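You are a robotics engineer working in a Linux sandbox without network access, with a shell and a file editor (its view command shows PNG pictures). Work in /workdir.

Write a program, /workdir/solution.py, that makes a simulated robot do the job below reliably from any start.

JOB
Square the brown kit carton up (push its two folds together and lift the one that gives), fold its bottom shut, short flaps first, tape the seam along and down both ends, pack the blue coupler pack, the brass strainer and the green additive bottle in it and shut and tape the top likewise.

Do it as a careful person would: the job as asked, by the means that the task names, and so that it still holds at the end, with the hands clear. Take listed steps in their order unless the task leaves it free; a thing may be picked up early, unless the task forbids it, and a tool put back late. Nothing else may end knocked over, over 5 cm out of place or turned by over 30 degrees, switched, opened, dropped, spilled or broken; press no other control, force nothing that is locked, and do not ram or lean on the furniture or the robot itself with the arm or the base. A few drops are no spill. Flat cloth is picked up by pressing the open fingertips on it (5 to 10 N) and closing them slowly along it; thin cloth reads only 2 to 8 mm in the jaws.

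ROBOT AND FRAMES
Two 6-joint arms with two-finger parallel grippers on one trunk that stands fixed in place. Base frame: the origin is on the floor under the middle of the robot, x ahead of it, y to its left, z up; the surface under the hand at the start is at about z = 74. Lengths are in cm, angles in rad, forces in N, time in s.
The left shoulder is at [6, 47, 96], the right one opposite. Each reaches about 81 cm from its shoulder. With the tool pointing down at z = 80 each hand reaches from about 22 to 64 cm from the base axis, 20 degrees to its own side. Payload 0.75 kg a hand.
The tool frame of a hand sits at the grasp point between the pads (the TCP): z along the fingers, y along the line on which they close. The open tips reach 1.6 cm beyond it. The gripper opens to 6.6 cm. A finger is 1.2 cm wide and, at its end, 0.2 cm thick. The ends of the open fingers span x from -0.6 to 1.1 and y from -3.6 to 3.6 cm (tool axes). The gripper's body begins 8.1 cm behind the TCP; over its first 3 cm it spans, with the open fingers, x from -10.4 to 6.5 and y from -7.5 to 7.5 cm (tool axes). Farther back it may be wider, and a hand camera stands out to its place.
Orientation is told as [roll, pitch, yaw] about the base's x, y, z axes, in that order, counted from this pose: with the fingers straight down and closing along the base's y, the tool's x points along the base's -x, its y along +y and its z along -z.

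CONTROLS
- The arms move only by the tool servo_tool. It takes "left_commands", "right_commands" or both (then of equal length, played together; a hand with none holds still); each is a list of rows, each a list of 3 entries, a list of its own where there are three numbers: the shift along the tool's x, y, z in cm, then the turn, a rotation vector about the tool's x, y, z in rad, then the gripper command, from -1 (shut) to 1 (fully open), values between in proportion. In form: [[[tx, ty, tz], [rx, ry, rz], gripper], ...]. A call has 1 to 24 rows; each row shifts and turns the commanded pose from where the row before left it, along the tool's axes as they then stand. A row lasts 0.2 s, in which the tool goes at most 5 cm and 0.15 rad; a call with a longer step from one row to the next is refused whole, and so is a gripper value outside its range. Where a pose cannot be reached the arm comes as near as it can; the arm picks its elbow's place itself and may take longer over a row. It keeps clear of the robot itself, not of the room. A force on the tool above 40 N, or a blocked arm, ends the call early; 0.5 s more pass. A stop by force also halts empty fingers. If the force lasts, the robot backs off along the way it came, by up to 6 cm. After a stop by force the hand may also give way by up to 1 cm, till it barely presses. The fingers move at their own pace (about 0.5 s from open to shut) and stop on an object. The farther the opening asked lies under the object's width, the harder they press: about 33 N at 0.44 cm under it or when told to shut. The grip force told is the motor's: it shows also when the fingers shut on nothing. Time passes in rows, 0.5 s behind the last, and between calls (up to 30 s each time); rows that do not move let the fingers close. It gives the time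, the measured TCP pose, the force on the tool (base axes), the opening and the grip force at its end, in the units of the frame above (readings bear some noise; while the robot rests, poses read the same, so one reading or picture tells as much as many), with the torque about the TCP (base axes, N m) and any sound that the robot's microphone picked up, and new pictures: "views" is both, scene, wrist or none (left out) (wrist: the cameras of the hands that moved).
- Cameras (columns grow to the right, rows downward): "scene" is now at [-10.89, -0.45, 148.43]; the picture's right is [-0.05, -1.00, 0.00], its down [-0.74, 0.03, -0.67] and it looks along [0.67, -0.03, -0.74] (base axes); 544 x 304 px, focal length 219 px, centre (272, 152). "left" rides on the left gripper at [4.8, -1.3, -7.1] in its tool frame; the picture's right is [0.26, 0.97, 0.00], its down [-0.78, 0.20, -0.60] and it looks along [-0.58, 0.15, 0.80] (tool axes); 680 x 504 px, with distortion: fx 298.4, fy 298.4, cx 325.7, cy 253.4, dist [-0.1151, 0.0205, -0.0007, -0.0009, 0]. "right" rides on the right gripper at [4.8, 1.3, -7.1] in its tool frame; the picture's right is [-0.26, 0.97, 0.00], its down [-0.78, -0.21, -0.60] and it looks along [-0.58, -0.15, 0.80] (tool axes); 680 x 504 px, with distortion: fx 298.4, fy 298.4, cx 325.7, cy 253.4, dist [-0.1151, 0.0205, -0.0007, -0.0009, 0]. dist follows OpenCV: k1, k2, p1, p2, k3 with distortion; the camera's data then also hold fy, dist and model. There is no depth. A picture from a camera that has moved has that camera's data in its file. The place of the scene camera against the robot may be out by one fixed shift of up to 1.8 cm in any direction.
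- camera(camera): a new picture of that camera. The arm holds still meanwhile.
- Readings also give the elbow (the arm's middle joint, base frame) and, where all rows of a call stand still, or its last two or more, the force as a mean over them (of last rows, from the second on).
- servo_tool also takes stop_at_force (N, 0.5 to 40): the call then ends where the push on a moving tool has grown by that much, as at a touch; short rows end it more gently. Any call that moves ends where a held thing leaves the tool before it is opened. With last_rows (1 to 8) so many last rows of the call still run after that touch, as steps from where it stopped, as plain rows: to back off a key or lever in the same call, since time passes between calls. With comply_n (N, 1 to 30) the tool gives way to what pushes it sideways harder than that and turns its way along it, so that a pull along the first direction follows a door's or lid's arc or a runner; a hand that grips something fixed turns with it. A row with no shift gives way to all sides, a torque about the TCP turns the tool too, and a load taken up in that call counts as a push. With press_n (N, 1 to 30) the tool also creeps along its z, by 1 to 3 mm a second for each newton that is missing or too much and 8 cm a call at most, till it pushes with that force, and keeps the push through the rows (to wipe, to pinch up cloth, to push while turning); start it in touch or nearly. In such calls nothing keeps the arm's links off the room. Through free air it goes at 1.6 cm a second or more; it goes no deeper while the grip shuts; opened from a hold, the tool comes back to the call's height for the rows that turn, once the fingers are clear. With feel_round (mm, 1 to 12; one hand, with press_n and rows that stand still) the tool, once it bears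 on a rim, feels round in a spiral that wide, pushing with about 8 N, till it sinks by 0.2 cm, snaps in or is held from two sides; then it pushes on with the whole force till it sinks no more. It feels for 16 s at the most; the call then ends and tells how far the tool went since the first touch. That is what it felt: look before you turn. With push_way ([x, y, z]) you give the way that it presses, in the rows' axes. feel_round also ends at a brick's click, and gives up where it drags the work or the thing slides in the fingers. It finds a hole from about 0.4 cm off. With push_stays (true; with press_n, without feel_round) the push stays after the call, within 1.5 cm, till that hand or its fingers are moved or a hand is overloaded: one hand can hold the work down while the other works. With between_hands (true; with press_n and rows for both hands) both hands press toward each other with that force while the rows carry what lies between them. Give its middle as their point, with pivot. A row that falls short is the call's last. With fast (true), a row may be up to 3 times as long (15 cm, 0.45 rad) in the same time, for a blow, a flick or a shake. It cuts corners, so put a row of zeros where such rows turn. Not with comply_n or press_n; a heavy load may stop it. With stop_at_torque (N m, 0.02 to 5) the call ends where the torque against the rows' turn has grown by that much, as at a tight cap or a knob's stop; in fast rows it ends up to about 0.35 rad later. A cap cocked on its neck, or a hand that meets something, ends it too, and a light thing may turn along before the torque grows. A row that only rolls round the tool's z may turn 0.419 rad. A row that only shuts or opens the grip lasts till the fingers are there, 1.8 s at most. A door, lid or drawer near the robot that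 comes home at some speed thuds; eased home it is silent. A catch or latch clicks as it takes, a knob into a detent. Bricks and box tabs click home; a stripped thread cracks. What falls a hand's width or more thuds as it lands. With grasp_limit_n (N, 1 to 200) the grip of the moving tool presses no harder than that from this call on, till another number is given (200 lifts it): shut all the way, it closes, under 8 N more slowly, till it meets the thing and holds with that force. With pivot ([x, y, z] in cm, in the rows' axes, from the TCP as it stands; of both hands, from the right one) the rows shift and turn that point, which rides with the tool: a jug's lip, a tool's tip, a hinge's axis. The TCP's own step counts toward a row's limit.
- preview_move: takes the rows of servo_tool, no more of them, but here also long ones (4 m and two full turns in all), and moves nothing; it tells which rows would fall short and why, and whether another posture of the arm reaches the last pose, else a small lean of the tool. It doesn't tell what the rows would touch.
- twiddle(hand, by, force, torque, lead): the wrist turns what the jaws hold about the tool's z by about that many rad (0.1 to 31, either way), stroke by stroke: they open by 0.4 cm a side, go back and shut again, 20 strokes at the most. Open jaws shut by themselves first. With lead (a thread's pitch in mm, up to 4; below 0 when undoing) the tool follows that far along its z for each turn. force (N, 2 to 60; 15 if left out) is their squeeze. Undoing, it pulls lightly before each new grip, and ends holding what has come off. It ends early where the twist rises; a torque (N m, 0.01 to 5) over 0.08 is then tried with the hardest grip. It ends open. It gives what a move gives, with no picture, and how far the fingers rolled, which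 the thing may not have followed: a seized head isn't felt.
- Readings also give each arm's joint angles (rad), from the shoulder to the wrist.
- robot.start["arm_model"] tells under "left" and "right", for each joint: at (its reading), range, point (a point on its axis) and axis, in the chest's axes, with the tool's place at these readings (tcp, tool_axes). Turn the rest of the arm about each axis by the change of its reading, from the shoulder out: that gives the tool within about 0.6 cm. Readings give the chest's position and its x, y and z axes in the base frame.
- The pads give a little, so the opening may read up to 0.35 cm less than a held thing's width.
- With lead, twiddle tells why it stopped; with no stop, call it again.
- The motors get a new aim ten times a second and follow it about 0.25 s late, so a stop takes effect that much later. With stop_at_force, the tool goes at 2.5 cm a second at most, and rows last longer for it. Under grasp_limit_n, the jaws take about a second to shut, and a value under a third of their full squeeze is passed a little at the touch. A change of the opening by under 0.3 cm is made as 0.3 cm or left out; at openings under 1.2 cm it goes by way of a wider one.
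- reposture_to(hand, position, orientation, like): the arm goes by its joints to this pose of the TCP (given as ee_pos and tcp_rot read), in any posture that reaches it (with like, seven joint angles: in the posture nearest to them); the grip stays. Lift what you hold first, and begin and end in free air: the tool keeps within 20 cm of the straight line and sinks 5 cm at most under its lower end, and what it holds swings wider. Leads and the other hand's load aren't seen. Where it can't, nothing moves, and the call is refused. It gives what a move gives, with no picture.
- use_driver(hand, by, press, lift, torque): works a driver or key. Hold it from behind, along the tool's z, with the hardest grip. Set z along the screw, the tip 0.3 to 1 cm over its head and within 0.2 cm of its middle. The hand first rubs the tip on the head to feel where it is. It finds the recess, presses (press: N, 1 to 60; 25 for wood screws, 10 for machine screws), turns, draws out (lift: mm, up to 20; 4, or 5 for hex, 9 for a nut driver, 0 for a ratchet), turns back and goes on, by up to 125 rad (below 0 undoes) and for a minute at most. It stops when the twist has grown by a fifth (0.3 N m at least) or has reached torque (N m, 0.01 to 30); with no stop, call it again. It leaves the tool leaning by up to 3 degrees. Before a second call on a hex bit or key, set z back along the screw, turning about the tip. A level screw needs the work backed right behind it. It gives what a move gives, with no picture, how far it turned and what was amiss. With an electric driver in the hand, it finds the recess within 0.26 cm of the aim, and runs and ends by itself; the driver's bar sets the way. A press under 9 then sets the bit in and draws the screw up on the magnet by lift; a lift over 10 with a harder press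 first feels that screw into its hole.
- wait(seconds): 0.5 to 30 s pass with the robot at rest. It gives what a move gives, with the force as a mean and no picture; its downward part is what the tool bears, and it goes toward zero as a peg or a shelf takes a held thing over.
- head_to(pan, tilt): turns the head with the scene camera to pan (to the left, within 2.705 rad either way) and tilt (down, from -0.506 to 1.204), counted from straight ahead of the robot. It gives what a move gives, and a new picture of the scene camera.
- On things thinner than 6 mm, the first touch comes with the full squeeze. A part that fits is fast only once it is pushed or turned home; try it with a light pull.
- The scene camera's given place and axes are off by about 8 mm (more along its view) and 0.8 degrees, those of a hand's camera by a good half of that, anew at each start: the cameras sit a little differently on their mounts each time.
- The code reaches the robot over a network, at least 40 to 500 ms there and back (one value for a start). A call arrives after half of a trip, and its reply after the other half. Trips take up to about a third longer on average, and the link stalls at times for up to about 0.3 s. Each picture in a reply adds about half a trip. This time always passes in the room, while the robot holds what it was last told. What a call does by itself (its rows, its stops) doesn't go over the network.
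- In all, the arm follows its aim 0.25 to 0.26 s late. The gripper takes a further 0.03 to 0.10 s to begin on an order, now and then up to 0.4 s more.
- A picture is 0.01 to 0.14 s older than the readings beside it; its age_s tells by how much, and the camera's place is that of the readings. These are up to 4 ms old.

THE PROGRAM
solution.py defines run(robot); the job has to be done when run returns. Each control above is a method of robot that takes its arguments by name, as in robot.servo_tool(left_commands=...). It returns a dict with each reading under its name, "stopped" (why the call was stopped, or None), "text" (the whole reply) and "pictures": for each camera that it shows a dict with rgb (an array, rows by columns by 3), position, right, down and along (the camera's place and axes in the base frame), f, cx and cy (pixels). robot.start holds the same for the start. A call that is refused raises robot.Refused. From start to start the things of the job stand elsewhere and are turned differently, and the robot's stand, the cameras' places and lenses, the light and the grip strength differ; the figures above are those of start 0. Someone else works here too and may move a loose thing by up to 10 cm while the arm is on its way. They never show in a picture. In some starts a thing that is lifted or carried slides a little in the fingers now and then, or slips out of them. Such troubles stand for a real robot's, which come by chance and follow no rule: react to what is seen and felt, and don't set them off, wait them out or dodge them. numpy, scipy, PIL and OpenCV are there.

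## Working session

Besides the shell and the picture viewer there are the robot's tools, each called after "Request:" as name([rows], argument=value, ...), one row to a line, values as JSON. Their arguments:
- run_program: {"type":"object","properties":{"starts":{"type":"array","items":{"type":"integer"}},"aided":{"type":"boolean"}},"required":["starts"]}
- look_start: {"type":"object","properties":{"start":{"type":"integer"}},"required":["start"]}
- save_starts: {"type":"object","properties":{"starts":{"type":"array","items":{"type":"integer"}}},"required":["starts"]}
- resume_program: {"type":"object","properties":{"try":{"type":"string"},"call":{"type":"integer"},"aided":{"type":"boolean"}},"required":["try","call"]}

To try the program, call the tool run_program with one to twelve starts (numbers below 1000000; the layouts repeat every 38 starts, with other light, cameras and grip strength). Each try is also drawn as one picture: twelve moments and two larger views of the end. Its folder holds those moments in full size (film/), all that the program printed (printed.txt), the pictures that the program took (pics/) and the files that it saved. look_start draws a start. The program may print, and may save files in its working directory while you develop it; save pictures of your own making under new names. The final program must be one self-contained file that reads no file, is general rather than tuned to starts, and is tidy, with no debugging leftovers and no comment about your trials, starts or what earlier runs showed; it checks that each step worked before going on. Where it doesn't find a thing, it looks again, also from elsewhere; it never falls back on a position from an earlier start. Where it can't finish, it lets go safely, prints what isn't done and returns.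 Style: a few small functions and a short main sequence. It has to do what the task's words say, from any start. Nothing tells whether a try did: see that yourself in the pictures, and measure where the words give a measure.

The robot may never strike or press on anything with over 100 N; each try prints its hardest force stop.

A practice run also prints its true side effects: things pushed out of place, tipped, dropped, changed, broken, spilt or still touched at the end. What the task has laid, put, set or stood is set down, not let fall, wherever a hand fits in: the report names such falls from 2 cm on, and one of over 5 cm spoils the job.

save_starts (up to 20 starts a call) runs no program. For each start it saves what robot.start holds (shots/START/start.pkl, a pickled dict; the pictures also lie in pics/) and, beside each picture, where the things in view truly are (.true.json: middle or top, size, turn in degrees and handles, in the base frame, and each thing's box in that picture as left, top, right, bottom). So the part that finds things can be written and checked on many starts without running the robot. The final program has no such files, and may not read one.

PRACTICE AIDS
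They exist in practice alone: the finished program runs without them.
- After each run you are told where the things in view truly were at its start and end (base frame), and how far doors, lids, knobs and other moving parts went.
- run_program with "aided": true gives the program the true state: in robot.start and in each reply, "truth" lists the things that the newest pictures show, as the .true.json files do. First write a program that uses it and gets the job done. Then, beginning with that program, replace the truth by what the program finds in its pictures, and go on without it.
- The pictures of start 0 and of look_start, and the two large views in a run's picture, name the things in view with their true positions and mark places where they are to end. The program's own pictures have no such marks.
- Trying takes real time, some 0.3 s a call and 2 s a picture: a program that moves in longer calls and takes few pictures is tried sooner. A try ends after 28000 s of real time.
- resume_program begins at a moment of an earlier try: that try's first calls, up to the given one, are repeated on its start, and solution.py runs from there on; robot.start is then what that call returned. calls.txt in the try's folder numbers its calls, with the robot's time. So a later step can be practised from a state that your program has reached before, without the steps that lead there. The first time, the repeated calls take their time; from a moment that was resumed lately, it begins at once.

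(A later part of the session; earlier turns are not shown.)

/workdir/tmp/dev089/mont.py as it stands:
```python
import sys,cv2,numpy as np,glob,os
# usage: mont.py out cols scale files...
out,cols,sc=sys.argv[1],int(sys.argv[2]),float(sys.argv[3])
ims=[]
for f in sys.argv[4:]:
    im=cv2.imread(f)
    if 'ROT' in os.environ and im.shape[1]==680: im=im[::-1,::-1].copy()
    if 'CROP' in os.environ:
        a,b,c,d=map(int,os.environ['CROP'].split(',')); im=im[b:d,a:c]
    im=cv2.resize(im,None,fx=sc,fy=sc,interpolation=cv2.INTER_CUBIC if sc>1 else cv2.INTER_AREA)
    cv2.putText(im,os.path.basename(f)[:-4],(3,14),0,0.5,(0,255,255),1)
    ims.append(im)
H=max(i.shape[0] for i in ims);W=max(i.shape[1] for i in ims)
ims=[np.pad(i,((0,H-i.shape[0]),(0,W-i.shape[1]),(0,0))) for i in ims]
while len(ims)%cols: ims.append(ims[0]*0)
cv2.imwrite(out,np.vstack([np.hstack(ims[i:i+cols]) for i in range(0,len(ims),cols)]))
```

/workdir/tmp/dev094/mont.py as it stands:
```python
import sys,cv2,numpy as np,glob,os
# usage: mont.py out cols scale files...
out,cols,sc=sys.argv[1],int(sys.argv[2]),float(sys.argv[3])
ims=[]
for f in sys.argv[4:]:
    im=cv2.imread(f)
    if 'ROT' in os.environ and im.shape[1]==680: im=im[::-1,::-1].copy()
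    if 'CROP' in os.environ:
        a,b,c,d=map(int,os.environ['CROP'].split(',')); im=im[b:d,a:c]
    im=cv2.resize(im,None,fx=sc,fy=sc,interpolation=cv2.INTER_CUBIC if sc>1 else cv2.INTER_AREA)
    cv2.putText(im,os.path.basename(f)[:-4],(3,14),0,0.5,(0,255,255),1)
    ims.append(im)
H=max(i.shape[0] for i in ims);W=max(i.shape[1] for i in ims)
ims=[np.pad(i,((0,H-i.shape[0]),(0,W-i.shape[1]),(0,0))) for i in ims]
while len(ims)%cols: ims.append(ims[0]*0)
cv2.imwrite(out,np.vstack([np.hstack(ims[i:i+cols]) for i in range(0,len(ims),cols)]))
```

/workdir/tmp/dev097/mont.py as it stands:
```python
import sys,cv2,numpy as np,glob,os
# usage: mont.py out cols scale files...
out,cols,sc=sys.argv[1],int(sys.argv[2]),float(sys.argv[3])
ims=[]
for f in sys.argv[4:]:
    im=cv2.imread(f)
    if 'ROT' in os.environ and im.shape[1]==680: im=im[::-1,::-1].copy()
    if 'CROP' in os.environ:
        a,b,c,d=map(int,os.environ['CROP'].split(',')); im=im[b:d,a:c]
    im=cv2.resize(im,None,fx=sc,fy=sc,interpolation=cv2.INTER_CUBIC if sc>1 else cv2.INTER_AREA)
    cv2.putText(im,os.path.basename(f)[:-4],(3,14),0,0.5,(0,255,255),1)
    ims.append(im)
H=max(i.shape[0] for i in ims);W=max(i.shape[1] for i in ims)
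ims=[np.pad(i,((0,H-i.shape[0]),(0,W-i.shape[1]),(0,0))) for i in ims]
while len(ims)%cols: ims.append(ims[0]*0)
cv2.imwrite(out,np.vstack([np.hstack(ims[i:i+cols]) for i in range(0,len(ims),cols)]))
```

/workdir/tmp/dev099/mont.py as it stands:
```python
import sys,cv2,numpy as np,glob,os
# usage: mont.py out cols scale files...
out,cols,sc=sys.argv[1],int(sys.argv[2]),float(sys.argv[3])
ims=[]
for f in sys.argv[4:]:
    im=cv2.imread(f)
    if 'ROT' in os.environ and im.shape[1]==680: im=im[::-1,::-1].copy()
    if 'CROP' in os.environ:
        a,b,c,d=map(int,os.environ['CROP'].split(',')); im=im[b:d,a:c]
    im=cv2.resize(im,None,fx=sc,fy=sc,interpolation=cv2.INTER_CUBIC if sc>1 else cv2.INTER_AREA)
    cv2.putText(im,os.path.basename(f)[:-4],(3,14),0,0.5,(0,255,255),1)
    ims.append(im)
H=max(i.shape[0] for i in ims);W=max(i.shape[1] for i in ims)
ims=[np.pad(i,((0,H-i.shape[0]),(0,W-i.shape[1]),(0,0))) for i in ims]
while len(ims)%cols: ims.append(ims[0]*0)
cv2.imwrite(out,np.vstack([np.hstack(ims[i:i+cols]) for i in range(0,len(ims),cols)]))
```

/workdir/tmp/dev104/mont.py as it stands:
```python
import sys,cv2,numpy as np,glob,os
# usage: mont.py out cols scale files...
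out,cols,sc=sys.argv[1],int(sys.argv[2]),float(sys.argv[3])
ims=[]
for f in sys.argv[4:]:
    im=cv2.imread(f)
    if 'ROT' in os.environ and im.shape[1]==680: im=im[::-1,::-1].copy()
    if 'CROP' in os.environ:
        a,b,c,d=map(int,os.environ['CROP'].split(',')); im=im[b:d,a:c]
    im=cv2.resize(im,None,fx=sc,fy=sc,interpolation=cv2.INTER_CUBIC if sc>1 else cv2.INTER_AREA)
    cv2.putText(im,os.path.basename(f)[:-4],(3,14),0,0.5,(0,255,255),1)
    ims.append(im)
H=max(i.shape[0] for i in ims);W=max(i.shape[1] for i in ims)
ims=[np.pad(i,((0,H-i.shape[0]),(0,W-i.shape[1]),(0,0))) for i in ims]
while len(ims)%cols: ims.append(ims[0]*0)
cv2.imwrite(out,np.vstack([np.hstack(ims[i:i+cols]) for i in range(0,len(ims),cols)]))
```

View /workdir/tmp/a.png

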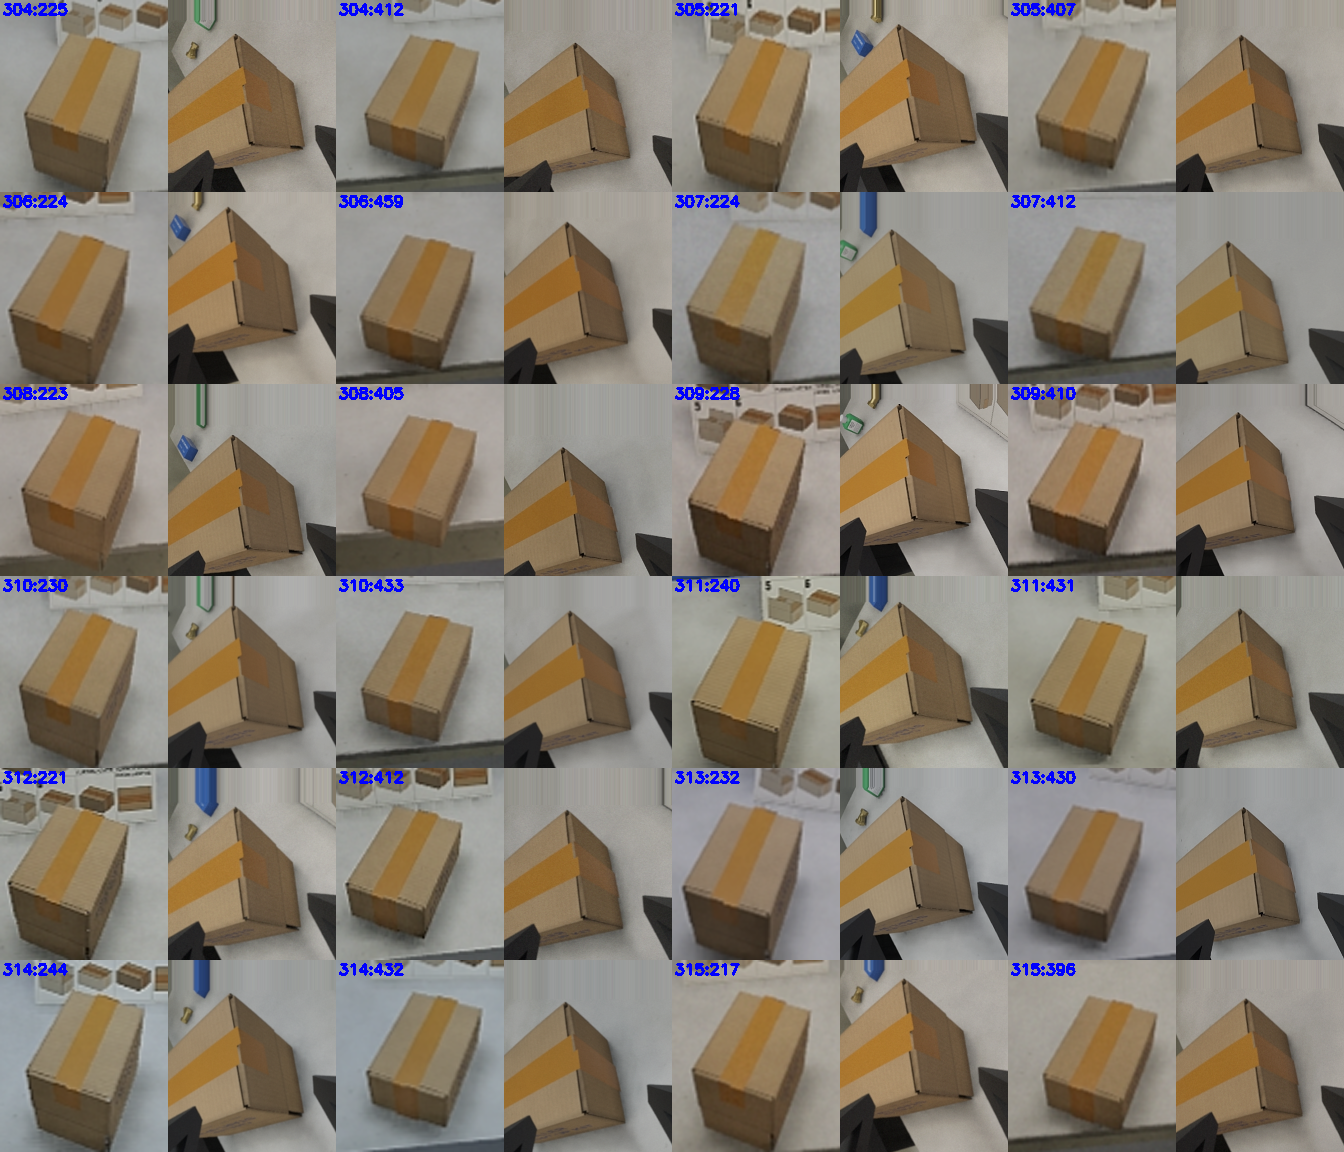

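View /workdir/tmp/b.png

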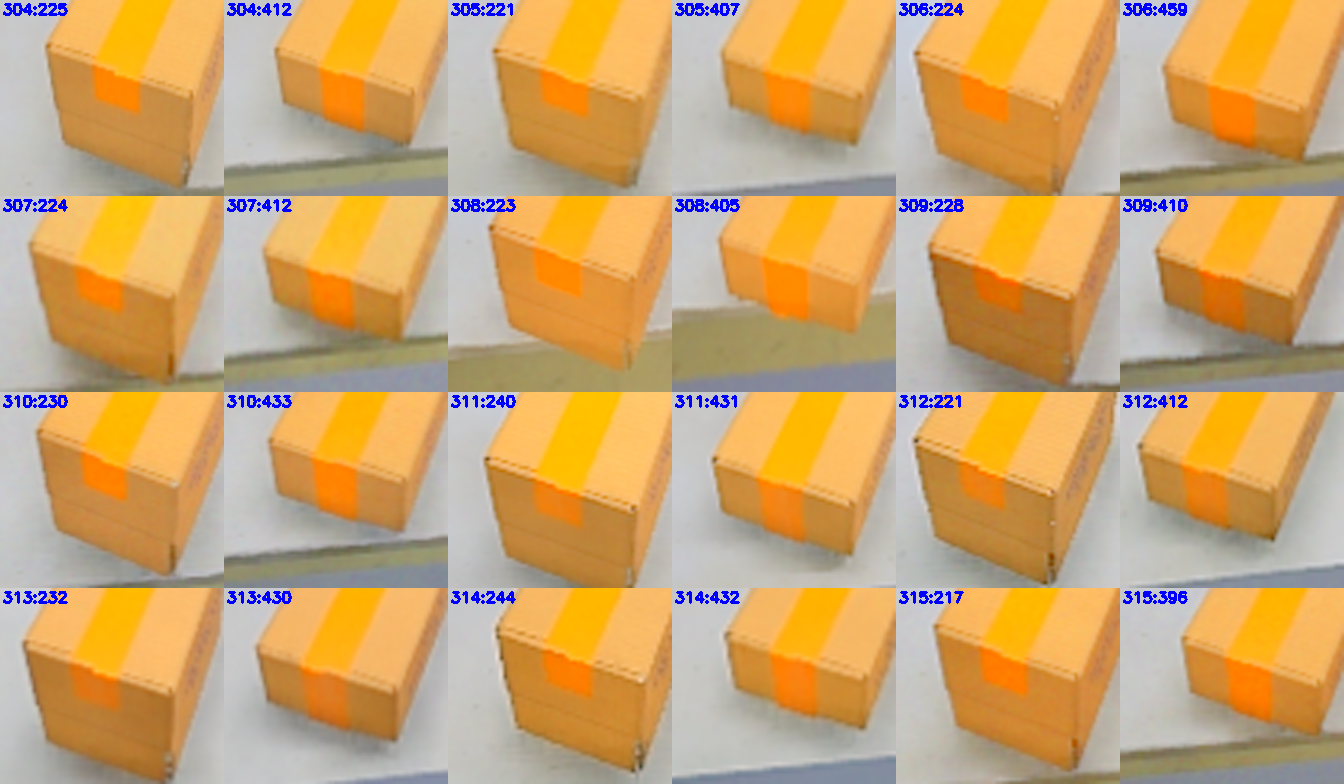

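```bash
cd /workdir && R=runs/104_start; python dev/mont.py tmp/a.png 3 0.8 ${R}306/pics/324_left.png ${R}306/pics/360_scene.png ${R}306/pics/372_scene.png ${R}312/pics/249_scene.png ${R}312/pics/260_scene.png ${R}314/pics/219_scene.png ${R}314/pics/228_scene.png ${R}314/pics/242_scene.png ${R}306/pics/457_scene.png; cmp solution.py tmp/final104.py && echo same; sed -n 1,30p solution.py; grep -n "#" solution.py
```

```text
same
"""Square up a flat carton, shut and tape its bottom, pack three things in it, and shut and tape its top.

Lengths are in cm, angles in rad unless said otherwise, forces in N; frames are 4 x 4 matrices in the base frame.
"""
import itertools
from collections import namedtuple
from contextlib import suppress
from dataclasses import dataclass
from functools import partial

import cv2
import numpy as np
from numpy.linalg import inv
from scipy.ndimage import map_coordinates
from scipy.spatial.transform import Rotation

# ---------------------------------------------------------------- frames and arms

TABLE = 74.0
SIDE = {'left': 1.0, 'right': -1.0}
SHOULDER = {hand: np.array([6.0, 47.0 * side, 96.0]) for hand, side in SIDE.items()}
X, Y, Z = np.eye(3)
QUARTER = np.pi / 2
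DOWN = np.diag([-1.0, 1.0, -1.0])
UPPER, BEND, FORE, HAND = 30.585, 0.196, 30.0, 19.97
LOW = np.array([-3.05, -1.81, 0.035, -3.05, -1.83, -3.05])
HIGH = np.array([3.05, 1.22, 3.10, 3.05, 2.19, 3.05])


def turn(axis, angle):
17:# ---------------------------------------------------------------- frames and arms
117:# ---------------------------------------------------------------- pictures
278:# ---------------------------------------------------------------- the carton's shape
307:# ---------------------------------------------------------------- motion
539:# ---------------------------------------------------------------- the loose things
655:# ---------------------------------------------------------------- finding the carton
708:# ---------------------------------------------------------------- calibration
802:# ---------------------------------------------------------------- picking and placing
1005:# ---------------------------------------------------------------- the steps of the job
1386:# ---------------------------------------------------------------- taping
1680:# ---------------------------------------------------------------- the job
```

View /workdir/tmp/a.png

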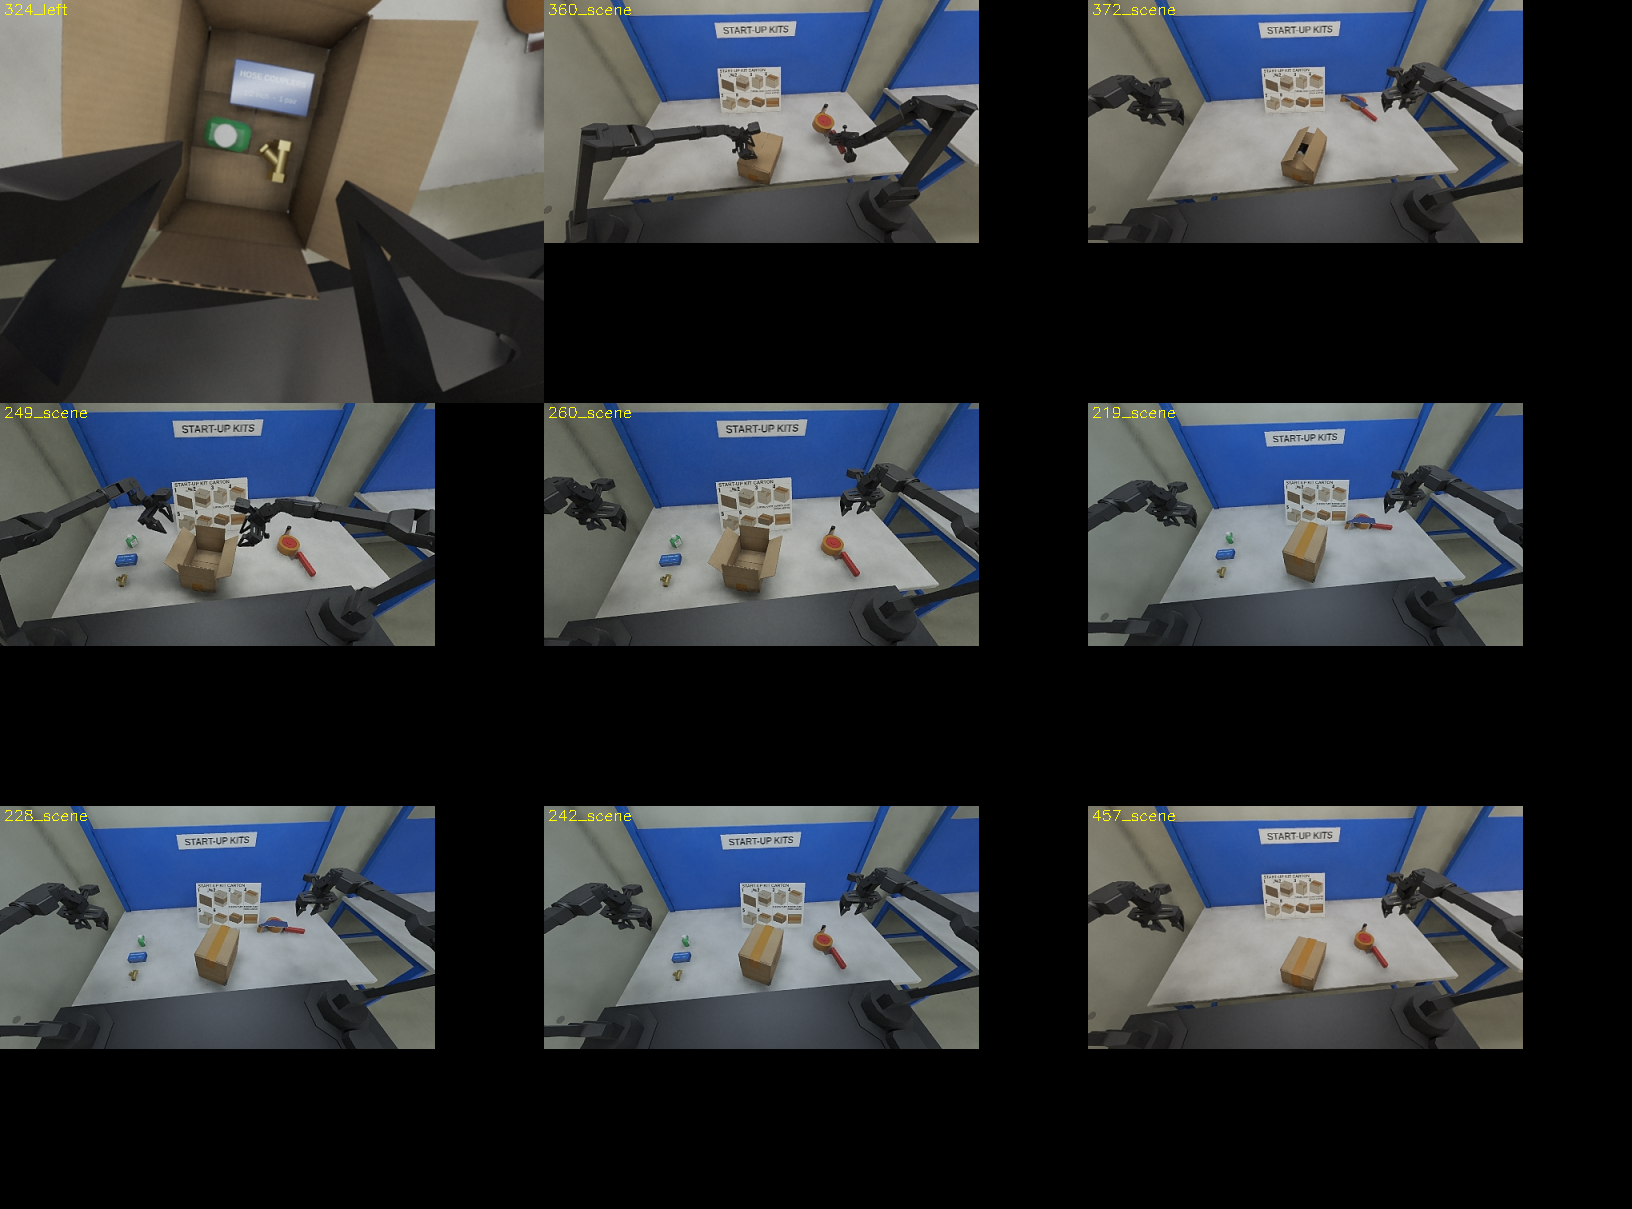

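View /workdir/runs/104_start306/film.png

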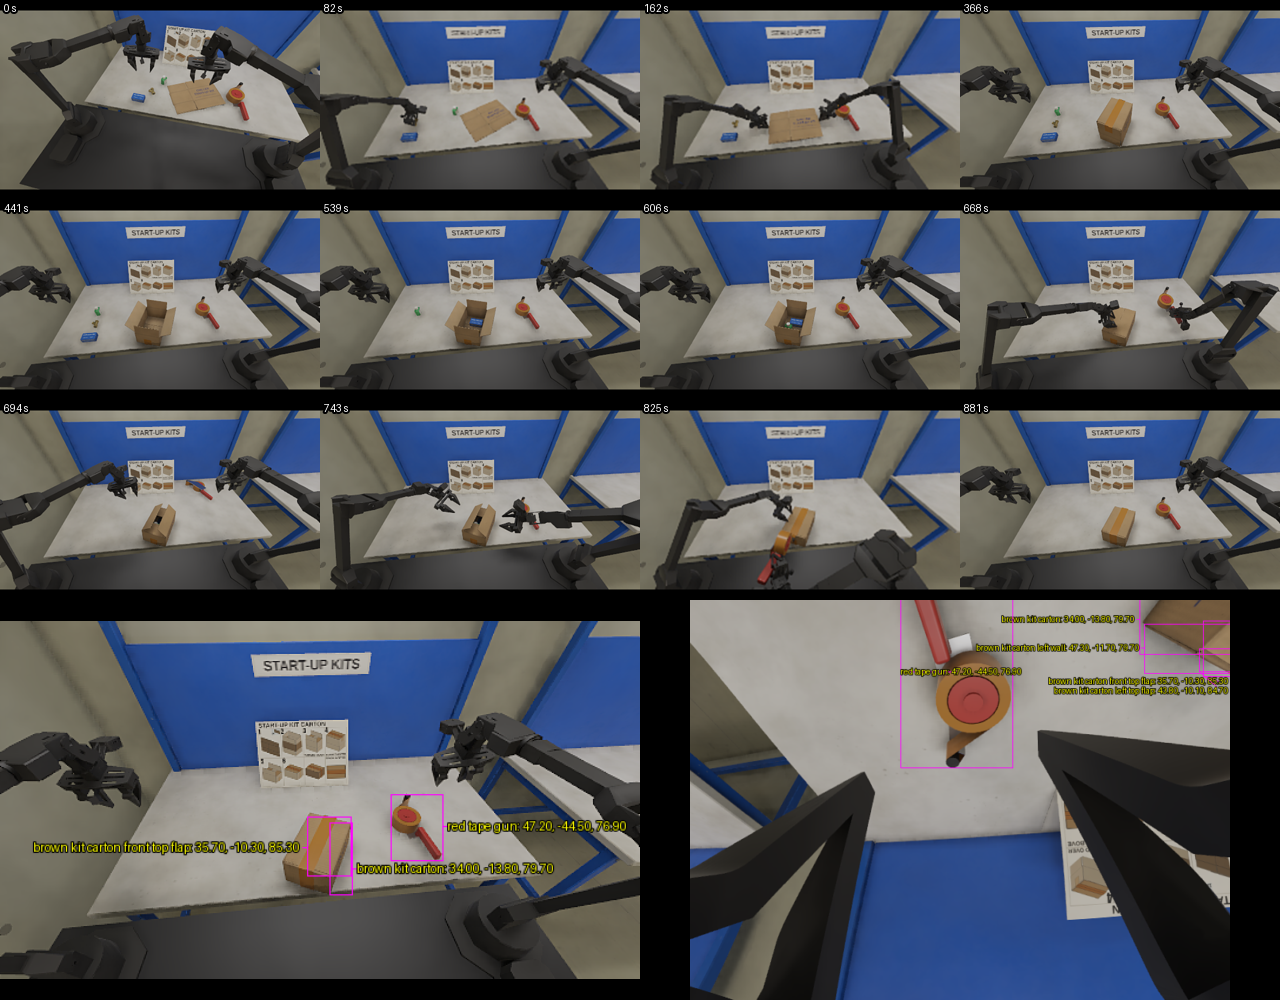

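```bash
cd /workdir; cmp solution.py tmp/final104.py && cmp solution.py runs/104_start315/solution.py && echo "final = tested"
```

```text
final = tested
```

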